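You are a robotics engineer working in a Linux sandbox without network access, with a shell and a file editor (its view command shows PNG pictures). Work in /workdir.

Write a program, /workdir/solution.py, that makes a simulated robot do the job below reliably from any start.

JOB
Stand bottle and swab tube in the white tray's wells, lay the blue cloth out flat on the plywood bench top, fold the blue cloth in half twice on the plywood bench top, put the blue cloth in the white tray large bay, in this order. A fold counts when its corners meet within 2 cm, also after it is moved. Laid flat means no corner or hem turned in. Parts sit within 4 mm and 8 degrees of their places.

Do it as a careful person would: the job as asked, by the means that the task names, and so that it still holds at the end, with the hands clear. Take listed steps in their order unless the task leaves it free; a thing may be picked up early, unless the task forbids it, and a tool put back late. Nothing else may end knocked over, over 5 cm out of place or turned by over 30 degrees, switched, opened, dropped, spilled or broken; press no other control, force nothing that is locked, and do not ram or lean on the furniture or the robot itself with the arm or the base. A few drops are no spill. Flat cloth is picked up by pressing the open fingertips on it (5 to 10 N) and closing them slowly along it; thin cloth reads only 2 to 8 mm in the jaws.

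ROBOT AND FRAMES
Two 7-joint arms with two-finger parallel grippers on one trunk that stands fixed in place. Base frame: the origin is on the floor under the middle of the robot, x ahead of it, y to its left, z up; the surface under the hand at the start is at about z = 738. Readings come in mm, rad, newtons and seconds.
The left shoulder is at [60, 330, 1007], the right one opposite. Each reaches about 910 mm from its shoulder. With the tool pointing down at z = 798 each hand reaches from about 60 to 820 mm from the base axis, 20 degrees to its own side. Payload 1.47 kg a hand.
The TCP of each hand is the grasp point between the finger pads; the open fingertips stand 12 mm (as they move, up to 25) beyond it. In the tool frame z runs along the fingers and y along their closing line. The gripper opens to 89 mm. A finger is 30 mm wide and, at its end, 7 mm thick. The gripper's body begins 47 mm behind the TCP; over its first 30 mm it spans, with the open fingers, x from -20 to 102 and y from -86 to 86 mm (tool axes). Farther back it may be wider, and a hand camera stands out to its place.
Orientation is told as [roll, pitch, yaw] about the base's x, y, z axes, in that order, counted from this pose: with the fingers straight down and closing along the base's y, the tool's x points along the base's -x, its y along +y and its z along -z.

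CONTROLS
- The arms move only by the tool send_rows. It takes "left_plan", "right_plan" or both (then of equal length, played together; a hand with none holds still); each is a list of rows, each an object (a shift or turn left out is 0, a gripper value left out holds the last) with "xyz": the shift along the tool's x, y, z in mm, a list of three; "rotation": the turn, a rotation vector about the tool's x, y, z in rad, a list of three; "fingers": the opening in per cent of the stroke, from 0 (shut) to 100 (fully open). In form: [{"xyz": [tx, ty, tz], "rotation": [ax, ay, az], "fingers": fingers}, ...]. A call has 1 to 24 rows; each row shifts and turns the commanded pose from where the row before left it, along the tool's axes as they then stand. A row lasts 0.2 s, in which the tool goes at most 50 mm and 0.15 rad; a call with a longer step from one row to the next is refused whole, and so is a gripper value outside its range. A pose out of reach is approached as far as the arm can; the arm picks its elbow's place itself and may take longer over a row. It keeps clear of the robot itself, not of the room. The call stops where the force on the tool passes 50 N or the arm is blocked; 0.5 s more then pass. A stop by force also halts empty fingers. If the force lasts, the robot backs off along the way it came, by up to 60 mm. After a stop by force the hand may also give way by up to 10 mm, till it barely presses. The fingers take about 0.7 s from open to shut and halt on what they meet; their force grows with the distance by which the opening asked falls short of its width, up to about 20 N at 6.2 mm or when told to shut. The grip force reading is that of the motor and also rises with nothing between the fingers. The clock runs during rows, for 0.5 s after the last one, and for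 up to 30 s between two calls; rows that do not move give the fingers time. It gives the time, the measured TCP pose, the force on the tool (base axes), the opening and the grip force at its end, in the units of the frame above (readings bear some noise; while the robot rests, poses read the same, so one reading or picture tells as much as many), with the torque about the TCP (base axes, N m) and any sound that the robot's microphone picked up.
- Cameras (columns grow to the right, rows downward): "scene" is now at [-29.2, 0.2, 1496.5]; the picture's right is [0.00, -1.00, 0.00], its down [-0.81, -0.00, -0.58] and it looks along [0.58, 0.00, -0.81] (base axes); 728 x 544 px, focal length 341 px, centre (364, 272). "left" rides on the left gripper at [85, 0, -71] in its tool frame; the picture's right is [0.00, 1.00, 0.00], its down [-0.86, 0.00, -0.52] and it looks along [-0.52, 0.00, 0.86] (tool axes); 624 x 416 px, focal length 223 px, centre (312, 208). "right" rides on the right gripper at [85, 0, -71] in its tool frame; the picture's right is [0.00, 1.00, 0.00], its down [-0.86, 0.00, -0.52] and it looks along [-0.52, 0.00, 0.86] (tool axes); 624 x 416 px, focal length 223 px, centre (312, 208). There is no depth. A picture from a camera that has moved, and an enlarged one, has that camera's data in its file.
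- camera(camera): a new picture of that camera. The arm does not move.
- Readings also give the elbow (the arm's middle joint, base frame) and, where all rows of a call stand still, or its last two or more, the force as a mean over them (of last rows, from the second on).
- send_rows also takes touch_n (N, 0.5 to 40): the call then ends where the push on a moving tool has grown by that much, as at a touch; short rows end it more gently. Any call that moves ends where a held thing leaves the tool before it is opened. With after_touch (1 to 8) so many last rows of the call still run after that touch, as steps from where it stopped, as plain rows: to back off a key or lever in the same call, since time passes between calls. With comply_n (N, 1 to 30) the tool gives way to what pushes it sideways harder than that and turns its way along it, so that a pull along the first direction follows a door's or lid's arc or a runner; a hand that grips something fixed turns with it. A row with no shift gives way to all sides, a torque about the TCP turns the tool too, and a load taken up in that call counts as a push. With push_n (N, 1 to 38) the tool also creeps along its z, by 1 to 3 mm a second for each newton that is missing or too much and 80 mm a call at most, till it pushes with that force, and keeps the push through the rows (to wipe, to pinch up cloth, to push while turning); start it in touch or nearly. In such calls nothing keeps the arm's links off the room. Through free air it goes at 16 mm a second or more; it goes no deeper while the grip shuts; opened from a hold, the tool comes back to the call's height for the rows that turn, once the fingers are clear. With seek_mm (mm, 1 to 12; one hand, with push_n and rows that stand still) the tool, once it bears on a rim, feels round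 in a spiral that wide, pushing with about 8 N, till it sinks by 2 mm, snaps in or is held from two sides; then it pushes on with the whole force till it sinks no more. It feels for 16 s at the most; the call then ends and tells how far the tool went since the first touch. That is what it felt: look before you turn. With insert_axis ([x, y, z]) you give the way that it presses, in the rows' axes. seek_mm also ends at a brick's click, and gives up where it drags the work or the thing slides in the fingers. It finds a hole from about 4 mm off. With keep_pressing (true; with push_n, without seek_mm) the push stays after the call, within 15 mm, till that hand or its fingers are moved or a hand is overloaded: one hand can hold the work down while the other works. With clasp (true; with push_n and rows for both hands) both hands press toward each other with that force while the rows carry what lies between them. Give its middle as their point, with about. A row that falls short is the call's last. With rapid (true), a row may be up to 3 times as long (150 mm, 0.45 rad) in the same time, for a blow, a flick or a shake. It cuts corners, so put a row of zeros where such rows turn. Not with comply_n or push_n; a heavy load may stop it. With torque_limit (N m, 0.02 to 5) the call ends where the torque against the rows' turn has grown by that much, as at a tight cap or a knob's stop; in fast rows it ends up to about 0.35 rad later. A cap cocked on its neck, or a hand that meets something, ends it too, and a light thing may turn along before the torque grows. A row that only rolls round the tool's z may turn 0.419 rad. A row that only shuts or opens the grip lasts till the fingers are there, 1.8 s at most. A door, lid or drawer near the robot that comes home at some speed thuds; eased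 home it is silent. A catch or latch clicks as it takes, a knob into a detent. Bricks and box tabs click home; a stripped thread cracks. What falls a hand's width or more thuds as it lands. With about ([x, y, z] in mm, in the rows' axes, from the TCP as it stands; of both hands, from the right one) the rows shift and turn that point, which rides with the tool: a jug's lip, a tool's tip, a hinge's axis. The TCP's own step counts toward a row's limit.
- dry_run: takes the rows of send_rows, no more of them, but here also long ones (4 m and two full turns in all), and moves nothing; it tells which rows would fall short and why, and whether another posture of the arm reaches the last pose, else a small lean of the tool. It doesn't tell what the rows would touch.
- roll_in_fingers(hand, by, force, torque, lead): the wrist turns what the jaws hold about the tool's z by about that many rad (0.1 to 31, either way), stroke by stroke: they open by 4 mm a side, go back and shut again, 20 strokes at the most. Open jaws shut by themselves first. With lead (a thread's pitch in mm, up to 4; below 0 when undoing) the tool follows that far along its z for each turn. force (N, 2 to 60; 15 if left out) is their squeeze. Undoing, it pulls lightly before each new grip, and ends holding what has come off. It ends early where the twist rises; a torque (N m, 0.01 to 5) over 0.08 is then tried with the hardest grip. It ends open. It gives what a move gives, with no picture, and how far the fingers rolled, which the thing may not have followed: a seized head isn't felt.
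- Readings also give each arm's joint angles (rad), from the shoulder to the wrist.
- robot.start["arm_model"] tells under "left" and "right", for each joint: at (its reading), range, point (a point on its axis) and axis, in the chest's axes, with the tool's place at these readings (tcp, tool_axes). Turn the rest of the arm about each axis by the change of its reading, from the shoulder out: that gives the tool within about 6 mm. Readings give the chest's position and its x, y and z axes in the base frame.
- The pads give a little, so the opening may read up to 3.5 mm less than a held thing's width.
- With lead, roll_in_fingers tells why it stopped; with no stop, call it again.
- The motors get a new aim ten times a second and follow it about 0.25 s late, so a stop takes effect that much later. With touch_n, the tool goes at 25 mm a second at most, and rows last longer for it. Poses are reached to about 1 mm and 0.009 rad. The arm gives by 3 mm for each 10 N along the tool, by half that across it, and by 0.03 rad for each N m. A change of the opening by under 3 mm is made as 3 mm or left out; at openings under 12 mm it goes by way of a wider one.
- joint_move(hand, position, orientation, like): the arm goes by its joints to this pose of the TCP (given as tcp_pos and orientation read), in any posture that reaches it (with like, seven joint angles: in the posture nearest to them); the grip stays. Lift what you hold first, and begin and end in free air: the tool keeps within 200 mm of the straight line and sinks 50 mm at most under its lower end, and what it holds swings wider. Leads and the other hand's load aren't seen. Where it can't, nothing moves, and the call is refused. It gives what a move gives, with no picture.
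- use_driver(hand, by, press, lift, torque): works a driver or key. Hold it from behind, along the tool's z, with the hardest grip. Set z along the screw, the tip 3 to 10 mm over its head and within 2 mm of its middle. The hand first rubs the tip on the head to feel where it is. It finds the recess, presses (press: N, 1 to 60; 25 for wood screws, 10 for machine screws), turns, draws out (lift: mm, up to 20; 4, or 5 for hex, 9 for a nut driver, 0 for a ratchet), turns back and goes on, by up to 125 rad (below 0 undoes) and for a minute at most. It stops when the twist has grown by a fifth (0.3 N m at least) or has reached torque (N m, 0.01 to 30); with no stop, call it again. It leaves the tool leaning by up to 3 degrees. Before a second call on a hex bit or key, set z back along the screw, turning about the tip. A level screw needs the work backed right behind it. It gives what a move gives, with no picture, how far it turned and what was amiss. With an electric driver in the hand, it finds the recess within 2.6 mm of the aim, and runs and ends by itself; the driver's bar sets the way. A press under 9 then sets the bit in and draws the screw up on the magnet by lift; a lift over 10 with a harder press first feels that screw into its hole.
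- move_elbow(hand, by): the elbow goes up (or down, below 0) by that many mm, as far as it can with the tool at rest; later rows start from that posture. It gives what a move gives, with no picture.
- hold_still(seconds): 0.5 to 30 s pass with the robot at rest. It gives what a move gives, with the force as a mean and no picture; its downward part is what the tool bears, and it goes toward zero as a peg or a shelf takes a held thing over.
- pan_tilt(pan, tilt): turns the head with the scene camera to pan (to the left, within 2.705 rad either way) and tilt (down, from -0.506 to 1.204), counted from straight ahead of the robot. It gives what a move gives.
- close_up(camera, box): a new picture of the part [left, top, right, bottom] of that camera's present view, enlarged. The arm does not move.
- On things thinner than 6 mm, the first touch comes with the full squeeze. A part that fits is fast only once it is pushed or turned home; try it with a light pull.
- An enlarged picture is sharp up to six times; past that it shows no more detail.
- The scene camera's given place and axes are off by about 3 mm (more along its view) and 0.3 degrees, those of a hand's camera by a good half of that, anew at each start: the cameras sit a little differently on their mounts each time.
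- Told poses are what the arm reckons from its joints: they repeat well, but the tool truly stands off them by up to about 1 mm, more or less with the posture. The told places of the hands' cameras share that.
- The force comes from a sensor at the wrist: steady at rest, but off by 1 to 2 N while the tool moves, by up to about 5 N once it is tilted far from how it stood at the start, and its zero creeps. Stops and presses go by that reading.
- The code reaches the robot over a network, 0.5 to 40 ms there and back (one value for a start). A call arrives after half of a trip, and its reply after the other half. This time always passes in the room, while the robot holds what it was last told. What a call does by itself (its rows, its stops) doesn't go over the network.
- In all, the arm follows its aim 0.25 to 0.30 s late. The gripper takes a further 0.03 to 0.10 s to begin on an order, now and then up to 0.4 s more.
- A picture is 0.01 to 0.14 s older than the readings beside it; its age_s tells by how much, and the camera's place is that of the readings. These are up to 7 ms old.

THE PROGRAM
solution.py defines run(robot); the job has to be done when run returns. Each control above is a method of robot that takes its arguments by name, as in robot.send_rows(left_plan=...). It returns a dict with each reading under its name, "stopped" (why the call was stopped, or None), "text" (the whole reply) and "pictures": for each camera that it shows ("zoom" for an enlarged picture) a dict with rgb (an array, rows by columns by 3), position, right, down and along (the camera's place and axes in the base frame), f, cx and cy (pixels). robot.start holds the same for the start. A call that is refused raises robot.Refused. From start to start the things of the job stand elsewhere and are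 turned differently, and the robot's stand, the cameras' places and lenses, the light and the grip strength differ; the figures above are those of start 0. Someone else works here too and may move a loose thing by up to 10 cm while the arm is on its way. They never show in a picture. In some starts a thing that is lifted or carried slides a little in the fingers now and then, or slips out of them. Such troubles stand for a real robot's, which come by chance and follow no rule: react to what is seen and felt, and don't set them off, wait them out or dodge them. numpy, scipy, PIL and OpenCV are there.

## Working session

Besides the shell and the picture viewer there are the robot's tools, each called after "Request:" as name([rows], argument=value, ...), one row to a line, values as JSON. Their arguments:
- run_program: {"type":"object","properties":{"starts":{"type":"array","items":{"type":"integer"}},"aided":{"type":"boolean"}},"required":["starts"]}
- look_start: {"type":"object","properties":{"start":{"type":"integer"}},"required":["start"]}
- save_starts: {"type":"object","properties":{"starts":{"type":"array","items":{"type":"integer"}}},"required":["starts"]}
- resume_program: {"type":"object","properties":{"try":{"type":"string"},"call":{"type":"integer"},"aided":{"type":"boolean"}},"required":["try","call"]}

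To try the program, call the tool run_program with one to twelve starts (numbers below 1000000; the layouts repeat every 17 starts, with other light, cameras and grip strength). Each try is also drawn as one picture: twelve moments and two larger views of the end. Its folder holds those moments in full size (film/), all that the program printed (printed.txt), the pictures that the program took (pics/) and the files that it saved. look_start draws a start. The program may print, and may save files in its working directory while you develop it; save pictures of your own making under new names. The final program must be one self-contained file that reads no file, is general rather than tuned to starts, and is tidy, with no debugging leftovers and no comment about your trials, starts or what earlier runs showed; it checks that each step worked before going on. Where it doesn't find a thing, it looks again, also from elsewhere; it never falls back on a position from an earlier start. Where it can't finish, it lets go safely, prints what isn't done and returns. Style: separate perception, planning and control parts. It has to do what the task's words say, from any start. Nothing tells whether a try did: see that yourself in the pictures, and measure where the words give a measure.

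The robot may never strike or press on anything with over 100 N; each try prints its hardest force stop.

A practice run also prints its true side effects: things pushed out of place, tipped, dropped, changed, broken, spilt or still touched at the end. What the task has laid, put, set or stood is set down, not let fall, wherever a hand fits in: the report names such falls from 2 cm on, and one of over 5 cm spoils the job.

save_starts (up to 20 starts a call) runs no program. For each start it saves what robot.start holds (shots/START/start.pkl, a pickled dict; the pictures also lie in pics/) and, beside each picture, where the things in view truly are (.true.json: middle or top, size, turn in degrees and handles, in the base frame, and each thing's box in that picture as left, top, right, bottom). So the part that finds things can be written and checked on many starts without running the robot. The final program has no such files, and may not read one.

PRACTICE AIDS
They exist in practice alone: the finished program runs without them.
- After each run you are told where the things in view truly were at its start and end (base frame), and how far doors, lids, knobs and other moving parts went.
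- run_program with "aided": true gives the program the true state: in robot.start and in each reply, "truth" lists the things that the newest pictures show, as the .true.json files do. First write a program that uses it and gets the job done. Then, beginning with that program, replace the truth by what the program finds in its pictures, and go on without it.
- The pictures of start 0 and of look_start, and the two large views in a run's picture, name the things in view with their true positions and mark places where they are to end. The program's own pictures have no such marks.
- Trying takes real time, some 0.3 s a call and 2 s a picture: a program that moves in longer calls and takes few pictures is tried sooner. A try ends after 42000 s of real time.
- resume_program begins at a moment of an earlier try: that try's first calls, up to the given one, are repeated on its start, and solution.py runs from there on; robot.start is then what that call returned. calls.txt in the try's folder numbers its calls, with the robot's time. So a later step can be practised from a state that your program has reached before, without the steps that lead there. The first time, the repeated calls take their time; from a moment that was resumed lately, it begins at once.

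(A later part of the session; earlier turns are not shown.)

View /workdir/tmp/a.png

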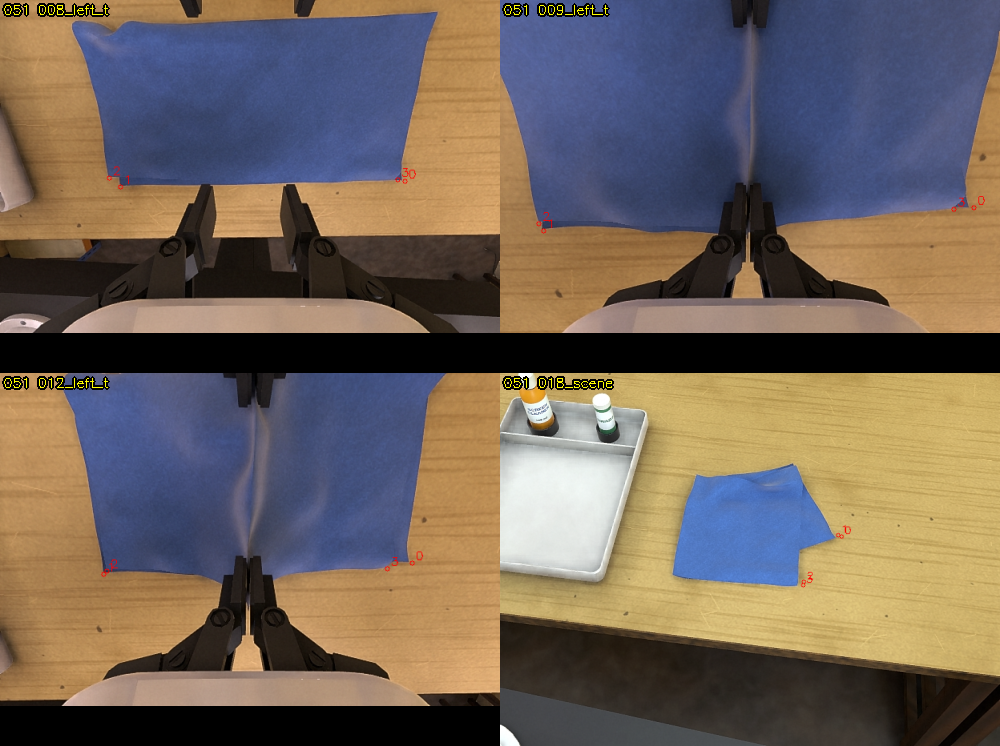

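```bash
cd /workdir; wc -l src/*.py; cat src/i_job_cloth.py
```

```text
   113 src/a_geometry.py
   421 src/b_perception.py
   201 src/c_see_cloth.py
   101 src/d_arm.py
    81 src/e_plan_items.py
   299 src/f_plan_cloth.py
   179 src/g_control.py
   283 src/h_job_items.py
   355 src/i_job_cloth.py
   125 src/z_dev.py
  2158 total


PINCH_FORCE, WIPE_FORCE, SLOW_PINCH = 7.0, 4.0, 3.5
# What the jaws read at least on one layer of cloth, on two layers, and on a wad.
ONE_LAYER, TWO_LAYERS, WAD = 1.3, 2.65, 6.5
MOST_LOPSIDED = 14.0
SPREADING_MOVES, FOLDING_ATTEMPTS = 20, 5


class ClothHands:
    """Pinches the cloth off the bench, lets it hang and lays it down again, with one hand or both."""

    def __init__(self, place, carry):
        self.body, self.eyes = place.body, place.eyes
        self.shares, self.lay = carry
        self.opening = max(share.pinch.opening for share in self.shares.values())
        self.start, self.lead, self.span = held_edge(list(self.shares.values()))

    def only(self, hands):
        """The same work, done by these hands alone."""
        part = copy.copy(self)
        part.shares = {hand: self.shares[hand] for hand in hands}
        return part

    def paths(self, course):
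        return {hand: [holding_pose(self.body.arms[hand], share, self.span, *step) for step in course]
                for hand, share in self.shares.items()}

    def holds(self):
        return all(self.body.opening(hand) > ONE_LAYER for hand in self.shares)

    def approach(self):
        body = self.body
        onward = self.paths(course_of(self.start, self.lead, self.lay))
        paths = {hand: approach_poses(body.arms[hand], share, self.span) for hand, share in self.shares.items()}
        for hand, share in self.shares.items():
            body.prepare(hand, paths[hand] + [pinch_pose(body.arms[hand], share, self.span)] + onward[hand])
        return body.follow(paths, opening=self.opening, settle=1) is None

    def aim(self, points):
        """Moves the pinches to these points."""
        self.shares = {hand: share._replace(pinch=share.pinch._replace(point=points[hand]))
                       for hand, share in self.shares.items()}
        self.start, self.lead, self.span = held_edge(list(self.shares.values()))

    def aim_at_cloth(self, cloth):
        """Corrects the pinches by the hand cameras; tells whether the cloth still lies there."""
        shifts = {hand: cloth_shift(self.eyes.look(hand, share.pinch.point + CIRCLE * 90), cloth, share.pinch.point)
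                  for hand, share in self.shares.items()}
        if any(shift is None for shift in shifts.values()) and has_moved(self.eyes.look('scene'), cloth):
            note('The cloth has moved.')
            return False
        self.aim({hand: share.pinch.point + (0 if shifts[hand] is None else shifts[hand]) for hand, share in self.shares.items()})
        return True

    def aim_at_sheet(self, sheet):
        """Corrects the pinches by the sheet's sides as the hand cameras see them; tells whether they do."""
        points = {}
        for hand, share in self.shares.items():
            point, front = share.pinch.point, sheet.side_toward(share.pinch.lead)
            seen = refine_sheet(self.eyes.look(hand), sheet, (front, (front + 2) % 4))
            if seen is None:
                note('The cloth has moved.')
                return False
            depths = np.sum((sheet.middles - point) * sheet.outward, axis=1)
            weights = np.roll(depths, 2) / (depths + np.roll(depths, 2))
            points[hand] = point + weights * np.sum((seen.middles - sheet.middles) * sheet.outward, axis=1) @ sheet.outward
        self.aim(points)
        return True

    def bear_down(self, force):
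        self.body.send({hand: [{}, {}] for hand in self.shares}, push_n=force)

    def press(self, force):
        body = self.body
        poses = {hand: pinch_pose(body.arms[hand], share, self.span) for hand, share in self.shares.items()}
        body.follow({hand: [shifted(pose, UP * 30)] for hand, pose in poses.items()}, step=30, opening=self.opening)
        body.follow({hand: [pose] for hand, pose in poses.items()}, step=5, touch_n=force)
        self.bear_down(force)

    def slide_fingers(self, start, end, pace, pinned=False):
        """Changes the opening with the fingertips pressed on the cloth; if `pinned`, the trailing one stays put."""
        count, plans = max(1, int(abs(end - start) / pace)), {}
        for hand, share in self.shares.items():
            shift = self.body.pose(hand).R.T @ share.pinch.lead * pinned * (end - start) / count / 2
            plans[hand] = [{}, {}] + [{'xyz': shift.tolist(), 'fingers': 100 * opening / STROKE}
                                      for opening in np.linspace(start, end, count + 1)[1:]]
        self.body.send(plans, push_n=PINCH_FORCE)

    def pinch(self, pace, pinned=False):
        """Presses the open fingertips on the cloth and closes them along it."""
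        self.press(PINCH_FORCE)
        self.slide_fingers(self.opening, 12, pace, pinned)
        self.body.send({hand: [{'xyz': [0, 0, -0.25 * PINCH_FORCE]}, {'xyz': [0, 0, -0.01]}, {'fingers': 0}]
                        for hand in self.shares})

    def unpinch(self):
        """Undoes a pinch: the opening fingertips smooth the gathered cloth out again."""
        self.slide_fingers(4, self.opening + 4, 6)
        self.body.lift_off(self.shares, 40)

    def take_hold(self, thinnest, tries, pinned=False):
        """Pinches the flat cloth and lifts it a little; a hand that then holds too little or a wad pinches again."""
        def amiss():
            return [hand for hand in self.shares if not thinnest < self.body.opening(hand) < WAD]

        hands = self
        for tries_left in reversed(range(tries)):
            hands.pinch(SLOW_PINCH, pinned)
            if not amiss():
                self.rise(20)
                if not amiss():
                    return True
                self.lower(20)
            hands = self.only(amiss())
            (hands if tries_left else self).unpinch()
        return False

    def holds_evenly(self):
        """Whether as much cloth lies before the lifted line as behind it."""
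        self.rise(25)
        return all(abs(lopsidedness(self.eyes.look(hand), share.pinch.point, share.pinch.lead, self.start)) < MOST_LOPSIDED
                   for hand, share in self.shares.items())

    def rise(self, height):
        self.body.follow({hand: [shifted(self.body.pose(hand), UP * height)] for hand in self.shares}, step=20, settle=1)

    def lower(self, depth):
        """Sets the hands back on the bench."""
        self.body.follow({hand: [shifted(self.body.pose(hand), -UP * (depth - 4))] for hand in self.shares}, step=5, touch_n=4)

    def carry(self, course, step):
        """Goes through a course to its end, also if the cloth slips or an arm falls short on the way."""
        paths = self.paths(course)
        for _ in range(6):
            self.body.follow(paths, step=step)
            points = np.mean([[pose.p for pose in poses] for poses in paths.values()], axis=0)
            gaps = np.linalg.norm(points - np.mean([self.body.pose(hand).p for hand in paths], axis=0), axis=1)
            if gaps[-1] < 8:
                return
            paths = {hand: poses[min(int(np.argmin(gaps)) + 1, len(poses) - 1):] for hand, poses in paths.items()}

    def lift(self):
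        self.carry(lifting_course(self.start, self.lead, self.lay), 35)

    def lift_straight(self):
        course = lifting_course(self.start, self.lead, self.lay)
        self.span *= 1.012
        self.carry([(at_height(self.start, course[-1][0][2]), self.lead)], 20)
        self.carry(course[2:], 20)

    def stretch(self):
        """Draws the hands apart until the held edge is taut."""
        if len(self.shares) == 2 and self.holds():
            self.span = 1.12 * CLOTH_SIDE
            self.body.follow(self.paths(lifting_course(self.start, self.lead, self.lay)[-1:]), step=4, touch_n=2.2)
            tips = [pose.p + pose.R[:, 2] * fingertip(0) for pose in map(self.body.pose, self.shares)]
            self.span = apart(*tips) - 5

    def lay_down(self):
        course = laying_course(self.lay)
        if self.holds():
            self.carry(course[:1], 30)
        self.carry(course[1:] if self.holds() else course[2:], 25)
        self.let_go(60)

    def let_go(self, opening):
        """Opens the fingers while they move on, so that the pinched fold falls forward."""
        end, ahead = laying_course(self.lay)[-1]
        away = [(end + ahead * opening * along + UP * up, ahead) for along, up in ((0.17, 0), (0.33, 0), (0.47, 0), (0.5, 42), (0.5, 90))]
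        self.body.follow(self.paths(away), opening=[opening * share for share in (0.45, 0.85, 1, 1, 1)], step=26)

    def draw(self):
        """Presses the shut fingertips on the cloth and draws it along the bench."""
        body, shift = self.body, at_height(self.lay.end - self.start, 0)
        self.press(WIPE_FORCE)
        body.follow({hand: [shifted(body.pose(hand), shift)] for hand in self.shares}, step=10, push_n=WIPE_FORCE)
        body.lift_off(self.shares, 60)

    def stroke(self, height):
        """Skims outward just over the cloth, which pushes a curled corner open, and presses that down."""
        body, way = self.body, self.lead * (STROKE_FROM - STROKE_TO)
        body.lift_off(self.shares, height)
        body.follow({hand: [shifted(body.pose(hand), way), shifted(body.pose(hand), way + UP * (1 - height))]
                     for hand in self.shares}, step=8)
        self.bear_down(WIPE_FORCE)

    def lead_in(self):
        """Draws the folded cloth by its raised spine over the tray's rim and lets go of it inside."""
        start, lay, high = at_height(self.body.pose(*self.shares).p, self.body.table), self.lay, UP * (TRAY_HEIGHT + 26)
        self.carry([(start + self.lead * 10 + UP * 25, self.lead), (start + self.lead * 50 + high, self.lead)]
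                   + [(lay.end - lay.direction * before + high, lay.direction) for before in (90, 25)] + laying_course(lay)[-1:], 15)
        self.let_go(28)


class ClothTask:
    """Lays the cloth out flat, folds it twice and puts it into the tray's large bay."""

    def __init__(self, place):
        self.place, self.body, self.eyes = place, place.body, place.eyes
        self.chance = np.random.default_rng(0)
        self.cloth = self.room = None

    def locate(self):
        """Brings the knowledge of the cloth and of the room round it up to date."""
        place, height = self.place, self.body.table + 2
        for _ in range(3):
            cloth = find_cloth(place.overview(), height, place.on_bench) or find_cloth(self.eyes.look('scene'), height, place.on_bench)
            if cloth is not None:
                self.cloth = find_cloth(self.eyes.look('scene', cloth.middle + CIRCLE * 300), height, place.on_bench) or cloth
                self.room = Room(self.body.arms, place.bench, place.tray)
                return
        raise Failure('the cloth is not in sight')

    def hands_for(self, pinches, lays, camera=1):
        carry = plan_carry(self.body.arms, pinches, lays, camera) if all(map(self.room.is_clear, pinches)) else None
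        return carry and ClothHands(self.place, carry)

    def shake_out(self, laid, blunt, setbacks):
        """Hangs the cloth from the best hold within reach and lays it down drawn out; the lay's direction, if that came about."""
        options = spreading_options(self.cloth, laid, blunt, 44 + 8 * (setbacks % 2))
        for _, pinches in sorted(options, key=lambda option: -option[0] * self.chance.lognormal(0, 0.3 * min(setbacks, 4))):
            hands = self.hands_for(pinches, self.room.spreading_lays(pinches))
            if hands:
                break
        else:
            raise Failure('the cloth lies out of reach')
        if not (hands.approach() and hands.aim_at_cloth(self.cloth)):
            return None
        hands.pinch(STROKE)
        if not hands.holds():
            hands.unpinch()
            return None
        hands.lift()
        hands.stretch()
        hands.lay_down()
        return hands.lay.direction

    def draw(self, shift):
        """Draws the cloth along the bench by the side that faces this way."""
        pinches = drawing_pinches(self.cloth, self.cloth.sheet.side_toward(shift))
        end = (pinches[0].point + pinches[1].point) / 2 + shift
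        hands = self.hands_for(pinches, [(0, Lay(end, pinches[0].lead, 0))])
        if hands and hands.approach() and hands.aim_at_cloth(self.cloth):
            hands.draw()
        self.locate()

    def smooth_corners(self, first, pull, height):
        """Strokes two opposite corners open, each while the other hand holds the cloth, and draws them `pull` apart.

        Returns each corner with how blunt it then is, or nothing if the strokes did not come about.
        """
        sheet = self.cloth.sheet
        pair = {index: ClothHands(self.place, carry) for index, carry in plan_strokes(self.body.arms, sheet, first).items()}
        seen = []
        if pair and all(hands.approach() and hands.aim_at_cloth(self.cloth) for hands in pair.values()):
            for hands in pair.values():
                hands.press(WIPE_FORCE)
            for hands in pair.values():
                hands.stroke(height)
            if pull > 3:
                self.body.follow({hand: [shifted(self.body.pose(hand), hands.lead * pull / 2)]
                                  for hands in pair.values() for hand in hands.shares}, step=3, push_n=WIPE_FORCE)
            self.body.lift_off(SIDE, 100)
            seen = [(sheet.corners[index], bluntness(self.eyes.look(*hands.shares), sheet, index)) for index, hands in pair.items()]
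        self.locate()
        return [(corner, value) for corner, value in seen if value is not None]

    def smooth(self, height):
        """Opens all four corners and pulls the cloth square; returns the corners that were checked, as above."""
        sheet = self.cloth.sheet
        longer = int(np.argmax(sheet.diagonals))
        along = sheet.corners[longer] - sheet.middle
        seen = self.smooth_corners(longer, 0, height)
        sheet = self.cloth.sheet
        other = int(np.argmin(np.abs((sheet.corners[:2] - sheet.middle) @ along)))
        pull = min(1.3 * (sheet.diagonals.mean() - sheet.diagonals[other]), 30)
        return seen + self.smooth_corners(other, pull, height) if self.lies_open() else seen

    def lies_open(self):
        return is_open(self.cloth) and self.room.holds(self.cloth.sheet.corners)

    def spread(self):
        """Lays the cloth out flat on the free plywood."""
        laid, best, setbacks, smoothings = None, 0.0, 0, 0
        for _ in range(SPREADING_MOVES):
            sheet, blunt = self.cloth.sheet, []
            if self.cloth.share > 0.8 and (laid is not None or not self.room.holds(sheet.corners)):
                back = np.zeros(3) if laid is None else sheet.outward[sheet.side_toward(-laid)] * DRAW_LENGTH
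                self.draw(back + self.room.way_in(sheet.corners + back, EDGE_MARGIN + 8))
            for _ in range(2):
                if self.lies_open():
                    seen = self.smooth(5.5 if blunt else 7)
                    blunt = [corner for corner, value in seen if value > 8.5 + smoothings / 3]
                    if len(seen) == 4 and not blunt and self.lies_open() and is_flat(self.cloth, smoothings):
                        return
                    smoothings += 1
            setbacks, best = (0, self.cloth.share) if self.cloth.share > best + 0.04 or blunt else (setbacks + 1, best)
            laid = self.shake_out(laid, blunt, setbacks)
            self.locate()
        raise Failure('the cloth could not be laid flat')

    def fold(self, pinches, lay, camera, thinnest):
        """Both hands pinch up the line that halves the cloth and lay it down again doubled; tells whether they did."""
        hands = self.hands_for(pinches, [(0, lay)], camera)
        done = bool(hands) and hands.approach() and hands.aim_at_sheet(self.cloth.sheet) and hands.take_hold(thinnest, 4)
        if done and not hands.holds_evenly():
            hands.lower(43)
            hands.unpinch()
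            done = False
        if done:
            hands.lift_straight()
            hands.lay_down()
        self.locate()
        return done

    def fold_across(self):
        pinches = midline_pinches(self.cloth.sheet, self.place.bench.ahead, 44, (22, 22), 4)
        return self.fold(pinches, self.room.lay_over_edge(CLOTH_SIDE / 2 - 22, CLOTH_SIDE, 80), 1, ONE_LAYER)

    def fold_again(self):
        pinches = midline_pinches(self.cloth.sheet, left_of(self.place.bench.ahead), 46, (25, 20), 2)
        return self.fold(pinches, self.room.lay_toward_tray(CLOTH_SIDE / 2 - 23), -1, TWO_LAYERS)

    def stow(self, depth):
        """Takes the folded cloth by the spine that faces the tray and leads it into the large bay."""
        hands = ClothHands(self.place, plan_stowing(self.cloth.sheet, self.place.tray, depth))
        if hands.approach() and hands.aim_at_sheet(self.cloth.sheet) and hands.take_hold(TWO_LAYERS, 1, True):
            hands.lead_in()
        self.locate()

    def fold_and_stow(self):
        """Takes the flat cloth on, step by step, for as long as it keeps its shape; tells whether it ends in the bay."""
        side = self.cloth.sheet.lengths.mean()
        if not self.fold_across():
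            return False
        for _ in range(4):
            if not is_folded(self.cloth, side, side / 2):
                return False
            if self.fold_again():
                break
        for depth in (30, 36, 42, 33):
            if not is_folded(self.cloth, side / 2, side / 2) or lies_in_bay(self.cloth, self.place.tray):
                break
            self.stow(depth)
        return is_folded(self.cloth, side / 2 + 4, side / 2 + 4) and lies_in_bay(self.cloth, self.place.tray)

    def run(self):
        self.locate()
        for _ in range(FOLDING_ATTEMPTS):
            self.spread()
            if self.fold_and_stow():
                return True
            note('The cloth has to be laid out again.')
        return False
```

```bash
cd /workdir; cat src/f_plan_cloth.py
```

```text
# Where to pinch the cloth, which way is to lead there when it is laid down again, and how wide
# the fingers open. They close along the lead; shut ones only press on the cloth.
Pinch = namedtuple('Pinch', 'point lead opening')
# How the cloth is laid: where the fingertips end, the way that they go, the length that hangs from them
# and, if it is drawn in over the bench's front edge, how far before the end it hangs there. With a
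# radius, the way goes on from that end in a quarter circle to the left.
Lay = namedtuple('Lay', 'end direction length edge radius', defaults=(0.0, 0.0))
# A hand's part in a carry: its pinch, its side of the lead (1 left, -1 right) and its camera's (1 out, -1 in).
Share = namedtuple('Share', 'pinch side camera')
Carry = namedtuple('Carry', 'shares lay')

DRAW_LENGTH = 70.0
STROKE_FROM, STROKE_TO = 72.0, 18.0
EDGE_MARGIN, FALL_MARGIN, TRAY_MARGIN = 25.0, 95.0, 65.0
TRAIL, RUN_OUT, BEND = 90.0, 100.0, 35
STAND_FRONT = 170.0
CLOSE_SPAN = 260.0


def reaching(arm, tip, R, axis=None):
    """The pose with the shut fingertips at `tip`, leaning (about `axis`) as far as the arm's reach demands."""
    lean = np.cross(level(tip - arm.shoulder), UP)
    if axis is not None:
        lean = axis * np.sign(axis @ lean)

    def cost(angle):
        wrist = tip - (WRIST_LENGTH + fingertip(0)) * (turn(lean * angle) @ R[:, 2]) - arm.shoulder
        return max(0, norm(wrist) - 680) + max(0, wrist[2] - 350) + 40 * angle

    R = turn(lean * min(np.arange(0, 0.85 if axis is None else 0.5, 0.08), key=cost)) @ R
    return Pose(tip - R[:, 2] * fingertip(0), R)


def pinching_axes(share, lead, span):
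    """The tool's axes for a pinch; hands that work close together lean apart."""
    outward = left_of(lead) * share.side
    tilt = max(0.0, (178 - span) / 220) if span else 0.0
    return tool_axes(-UP * np.cos(tilt) - outward * np.sin(tilt), outward * share.camera)


def pinch_pose(arm, share, span):
    """The fingers on the cloth."""
    point, lead, opening = share.pinch
    R = pinching_axes(share, lead, span)
    R = reaching(arm, point, R, R[:, 1] if opening else None).R
    return Pose(at_height(point - R[:, 2] * fingertip(opening), point[2] + finger_depth(R, opening)), R)


def holding_pose(arm, share, span, middle, lead):
    """A hand's pose when the held edge has this middle and faces `lead`; near the trunk the fingers point back."""
    back = turn(left_of(AHEAD) * np.clip((310 - middle[0]) / 300, 0, 0.45))
    return reaching(arm, middle + left_of(lead) * share.side * span / 2, back @ pinching_axes(share, lead, span),
                    left_of(lead) if 0 < span < CLOSE_SPAN else None)


def held_edge(shares):
    """The middle, lead and span of what these hands pinch."""
    first, last = shares[0], shares[-1]
    if len(shares) == 1:
        return first.pinch.point, first.pinch.lead, 0.0
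    along = first.pinch.point - last.pinch.point
    return last.pinch.point + along / 2, -left_of(level(along)) * first.side, norm(along)


def approach_poses(arm, share, span):
    """From high up and off to the side down to where the hand camera checks the pinch."""
    pose = pinch_pose(arm, share, span)
    aside = left_of(share.pinch.lead) * share.side * (max(0, 330 - span) / 2 if span else 0)
    return [arm.staging(shifted(pose, aside), share.pinch.point[2] + TRAVEL_HEIGHT), shifted(pose, UP * 85)]


def laying_course(lay):
    """The held edge is drawn well ahead as it sinks, so that the cloth lies down taut.

    A cloth that comes in over the bench's edge cannot tuck its corners under as it lands.
    """
    length, edge = lay.length, lay.edge
    if edge:
        steps = [(edge, length + 25), (edge, 0.45 * length), (0.37 * length, 0.4 * length)]
    else:
        steps = [(1.22 * length, 0.85 * length + 62), (0.86 * length, 0.92 * length), (0.37 * length, 0.5 * length)]
    steps += [(22, 10 + 0.16 * length), (0, 15)]
    course = [(lay.end - lay.direction * before + UP * height, lay.direction) for before, height in steps]
    if not lay.radius:
        return course
    pivot = lay.end + left_of(lay.direction) * lay.radius
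    leads = [heading(bearing(lay.direction) + angle) for angle in np.linspace(0, np.pi / 2, 5)]
    bend = [(pivot - left_of(lead) * lay.radius + lead * TRAIL + UP * BEND, lead) for lead in leads]
    return course[:2] + bend + [(at_height(bend[-1][0], lay.end[2] + 15) + leads[-1] * RUN_OUT, leads[-1])]


def lifting_course(start, lead, lay):
    """The middle and lead of the held edge, from the bench up to where the cloth hangs over its new place."""
    swing = wrap(bearing(lay.direction) - bearing(lead))
    shift, height = lay.end - lay.direction * min(lay.edge or 1.22 * lay.length, 170) - start, 0.92 * lay.length + 55
    return [(start + shift * way + UP * height * rise, heading(bearing(lead) + swing * turned))
            for way, rise, turned in ((0, 0.15, 0), (0.4, 0.65, 0), (0.7, 1, 0.25), (0.9, 1, 0.5), (1, 1, 0.75), (1, 1, 1))]


def course_of(start, lead, lay):
    """The whole way of the held edge; where nothing hangs, the cloth is only drawn along the bench."""
    return lifting_course(start, lead, lay) + laying_course(lay) if lay.length else [(lay.end, lead)]


def arm_points(arm, q):
    """Points along the forearm and the hand's body."""
    tool, joints, _ = arm.forward(q)
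    return np.vstack([np.linspace(joints[3], joints[4], 6), np.linspace(joints[4], tool.p - 120 * tool.R[:, 2], 3)])


def rate_carry(arms, shares, lay, known):
    """The best camera sides for these shares, and how hard the carry then is on the arms."""
    start, lead, span = held_edge(list(shares.values()))
    course = course_of(start, lead, lay)
    chosen, paths, total = {}, [], 0.0
    for hand, share in shares.items():
        arm, options = arms[hand], []
        for camera in (share.camera,) if 0 < span < CLOSE_SPAN else (-1, 1):
            option = share._replace(camera=camera)
            poses = approach_poses(arm, option, span) + [pinch_pose(arm, option, span)]
            key = hand, share.side, camera
            if key not in known:
                tracks = [arm.track(q, poses) for q in arm.postures(poses[0])]
                known[key] = sorted(((strain, postures[-1]) for postures, strain in tracks), key=lambda t: t[0])[:2]
            tilt = 2 * abs(poses[-1].R[2, 0])
            for first, q in known[key]:
                if first < 10:
                    postures, strain = arm.track(q, [holding_pose(arm, option, span, *step) for step in course])
                    options.append((max(first, strain) + tilt, option, [q] + postures))
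        if not options:
            return np.inf, None
        strain, chosen[hand], postures = min(options, key=lambda option: option[0])
        paths.append([arm_points(arm, q) for q in postures])
        total += strain
    if len(paths) == 2:
        gap = min(np.linalg.norm(a[:, None] - b, axis=2).min() for a, b in zip(*paths))
        total += max(0, 145 - gap) / 5
    return total, Carry(chosen, lay)


def plan_carry(arms, pinches, lays, camera):
    """Which hands take these pinches, and which of the (cost, lay) pairs they lay the cloth to; None if none can."""
    if len(pinches) == 1:
        casts = [{hand: Share(pinches[0], 1, 1)} for hand in SIDE]
    else:
        side = np.sign((pinches[0].point - pinches[1].point) @ left_of(pinches[0].lead + pinches[1].lead))
        casts = [{first: Share(pinches[0], side, camera), second: Share(pinches[1], -side, 1)}
                 for first, second in itertools.permutations(SIDE)]
    lead = held_edge(list(casts[0].values()))[1]
    lays = [(cost + 0.4 * abs(wrap(bearing(lay.direction) - bearing(lead))), lay) for cost, lay in lays]
    best, least, known = None, 9.0, {}
    for cost, lay in sorted(lays, key=lambda option: option[0]):
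        for shares in casts:
            if cost + 0.5 < least:
                strain, carry = rate_carry(arms, shares, lay, known)
                if cost + strain < least:
                    best, least = carry, cost + strain
    return best


class Room:
    """The free plywood to the right of the tray."""

    def __init__(self, arms, bench, tray):
        self.bench, self.tray = bench, tray
        self.width = bench.coordinates(tray.outline())[1].min() - TRAY_MARGIN
        self.handy = at_height((arms['left'].shoulder + arms['right'].shoulder) / 2 + AHEAD * 400, bench.corner[2])

    def way_in(self, points, margin=EDGE_MARGIN):
        """The shortest shift that brings these points on to the free plywood, this far from its front edge."""
        ahead, left = self.bench.coordinates(points)
        sideways = min(max(0, EDGE_MARGIN - left.min()), self.width - left.max())
        return self.bench.place(max(0, margin - ahead.min()), sideways) - self.bench.corner

    def holds(self, points):
        """Whether these points lie on the plywood and clear of the tray."""
        return norm(self.way_in(points)) < EDGE_MARGIN

    def lay(self, direction, length, width):
        """A lay as handy as the room allows, well back from the front edge."""
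        end = self.handy + direction * length / 2
        covered = [end + direction * along + left_of(direction) * side * width / 2
                   for along in (25, -length - 10) for side in (1, -1)]
        return Lay(end + self.way_in(covered, FALL_MARGIN), direction, length)

    def lay_from_edge(self, ahead, left, length):
        """A lay that ends at this place and begins in the gap between the robot's stand and the bench."""
        gap = self.bench.place(0, left)[0] - STAND_FRONT
        return Lay(self.bench.place(ahead, left), self.bench.ahead, length, ahead + min(gap / 2, 45))

    def lay_over_edge(self, length, width, margin):
        """A lay from the front edge inward that leaves the cloth `margin` behind that edge."""
        left = np.clip(self.bench.coordinates(self.handy)[1], width / 2 + EDGE_MARGIN, self.width - width / 2)
        return self.lay_from_edge(margin + length, left, length)

    def lay_toward_tray(self, length):
        """A lay over the front edge that bends round, so that the held edge ends facing the large bay."""
        radius = 100
        left = np.clip(self.bench.coordinates(self.handy)[1] - 100, 115, self.width - radius - TRAIL - RUN_OUT - 50)
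        return self.lay_from_edge(self.bench.coordinates(self.tray.bay())[0] - radius, left, length)._replace(radius=radius)

    def spreading_lays(self, pinches):
        """Lays for a cloth that hangs from these pinches, each with a cost for being awkward."""
        ahead, left, length = self.bench.ahead, left_of(self.bench.ahead), CLOTH_SIDE - 38
        if len(pinches) == 1:
            return [(0, self.lay(way * left, 400, 200)) for way in (1, -1)]
        return ([(0, self.lay_over_edge(length, CLOTH_SIDE, DRAW_LENGTH + 35))]
                + [(3, self.lay(direction, length, CLOTH_SIDE)) for direction in (-ahead, left, -left)])

    def is_clear(self, pinch):
        """Whether the fingers stay off the tray."""
        return all(self.tray.distance(pinch.point + way * pinch.lead * (pinch.opening / 2 + 8)) > 24 for way in (1, -1))


def trust(cloth, corner, laid, blunt):
    """How likely a corner of the outline is one of the cloth's own; the trailing ones have hung free.

    A corner known to be turned in opens only if it hangs free.
    """
    if any(apart(corner.point, point) < 70 for point in blunt):
        return 0.02
    trailing = laid is not None and corner.point @ laid < (cloth.outline @ laid).min() + 20
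    return float(1 / (1 + np.exp(4.5 - corner.boldness - 1.6 * cloth.share - 1.2 * trailing)))


def corner_pinch(corner, lead, opening):
    """A pinch just inside a corner."""
    depth = (opening / 2 - 1) / np.sin(np.clip(corner.angle, 1.2, 1.8) / 2)
    return Pinch(corner.point + level(corner.edges[0] + corner.edges[1]) * depth, lead, opening)


def edge_lead(corner, edge, lead):
    """The outward direction of one of a corner's edges, kept near to the common lead of both hands."""
    outward = left_of(corner.edges[edge]) * (-1, 1)[edge]
    return heading(bearing(lead) + np.clip(wrap(bearing(outward) - bearing(lead)), -0.6, 0.6))


def spreading_options(cloth, laid, blunt, opening):
    """Ways to take hold of a cloth that is not yet flat, each with its promise."""
    options = []
    for a, b in itertools.permutations(cloth.corners, 2):
        along, span = level(b.point - a.point), apart(a.point, b.point)
        lead = -left_of(along)
        if 170 < span < 1.06 * CLOTH_SIDE and (cloth.middle - a.point) @ lead < 0:
            neighbours = 1 / (1 + (((cloth.outline - a.point) @ lead).max() / 80) ** 4)
            facing = 0.7 + 0.3 * min(a.edges[0] @ along, -b.edges[1] @ along)
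            whole = 0.5 if a.runs[0] > span - 20 and span < 0.9 * CLOTH_SIDE else 0.5 + 0.5 * span / CLOTH_SIDE
            options.append((trust(cloth, a, laid, blunt) * trust(cloth, b, laid, blunt) * neighbours * facing * whole,
                            [corner_pinch(corner, edge_lead(corner, edge, lead), opening) for edge, corner in enumerate((a, b))]))
    for corner in cloth.corners:
        for way, run in zip((1, -1), corner.runs):
            middle, along = fit_line(cloth.stretch(corner.index, way * (run - 34), way * (run - 6)))
            lead = -left_of(along) * way
            if 165 < run < 1.06 * CLOTH_SIDE:
                options.append((trust(cloth, corner, laid, blunt) * 0.3 * run / CLOTH_SIDE,
                                [corner_pinch(corner, lead, opening), Pinch(middle - lead * opening / 2, lead, opening)]))
        options.append((0.1 * trust(cloth, corner, laid, blunt),
                        [corner_pinch(corner, -level(corner.edges[0] + corner.edges[1]), opening + 10)]))
    return [option for option in options if len(option[1]) == 1 or cloth.share > 0.3]


def drawing_pinches(cloth, side):
    """Where shut fingertips press on one side of the cloth to draw it along."""
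    sheet = cloth.sheet
    outward, along = sheet.outward[side], sheet.lines[side][1]
    return [Pinch(cloth.nearest(sheet.middles[side] + along * way * 0.36 * sheet.lengths[side]) - outward * 16, outward, 0)
            for way in (1, -1)]


def plan_strokes(arms, sheet, first):
    """For each hand, a stroke of the shut fingertips out toward one of two opposite corners, if both are within reach."""
    strokes = {}
    for hand, index in zip(('right', 'left'), sorted((first, first + 2), key=lambda i: sheet.corners[i][1])):
        corner, outward = sheet.corners[index], level(sheet.corners[index] - sheet.middle)
        share = Share(Pinch(corner - outward * STROKE_FROM, outward, 0), 1, 1)
        strain, strokes[index] = rate_carry(arms, {hand: share}, Lay(corner, outward, 0), {})
        if strain > 9:
            return {}
    return strokes


def midline_pinches(sheet, lead, opening, insets, behind):
    """Pinches just behind the line that halves the sheet, near its left and right end as seen along `lead`."""
    pinches, left = [], sheet.side_toward(left_of(lead))
    for side, inset in zip((left, (left + 2) % 4), insets):
        inward = level(sheet.middles[side - 2] - sheet.middles[side])
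        ahead = left_of(inward) * np.sign(left_of(inward) @ lead)
        pinches.append(Pinch(sheet.middles[side] + inward * inset - ahead * behind, ahead, opening))
    return pinches


def plan_stowing(sheet, tray, depth):
    """The left hand takes the spine that faces the tray, with one finger `depth` inside it, and lays it in the bay."""
    left, opening = left_of(tray.ahead), depth + 12
    side = sheet.side_toward(left)
    pinch = Pinch(sheet.middles[side] - sheet.outward[side] * (depth - opening / 2), sheet.outward[side], opening)
    return Carry({'left': Share(pinch, 1, 1)}, Lay(tray.bay() + left * 55 + UP * TRAY_FLOOR, left, CLOTH_SIDE / 2 - 30))
```

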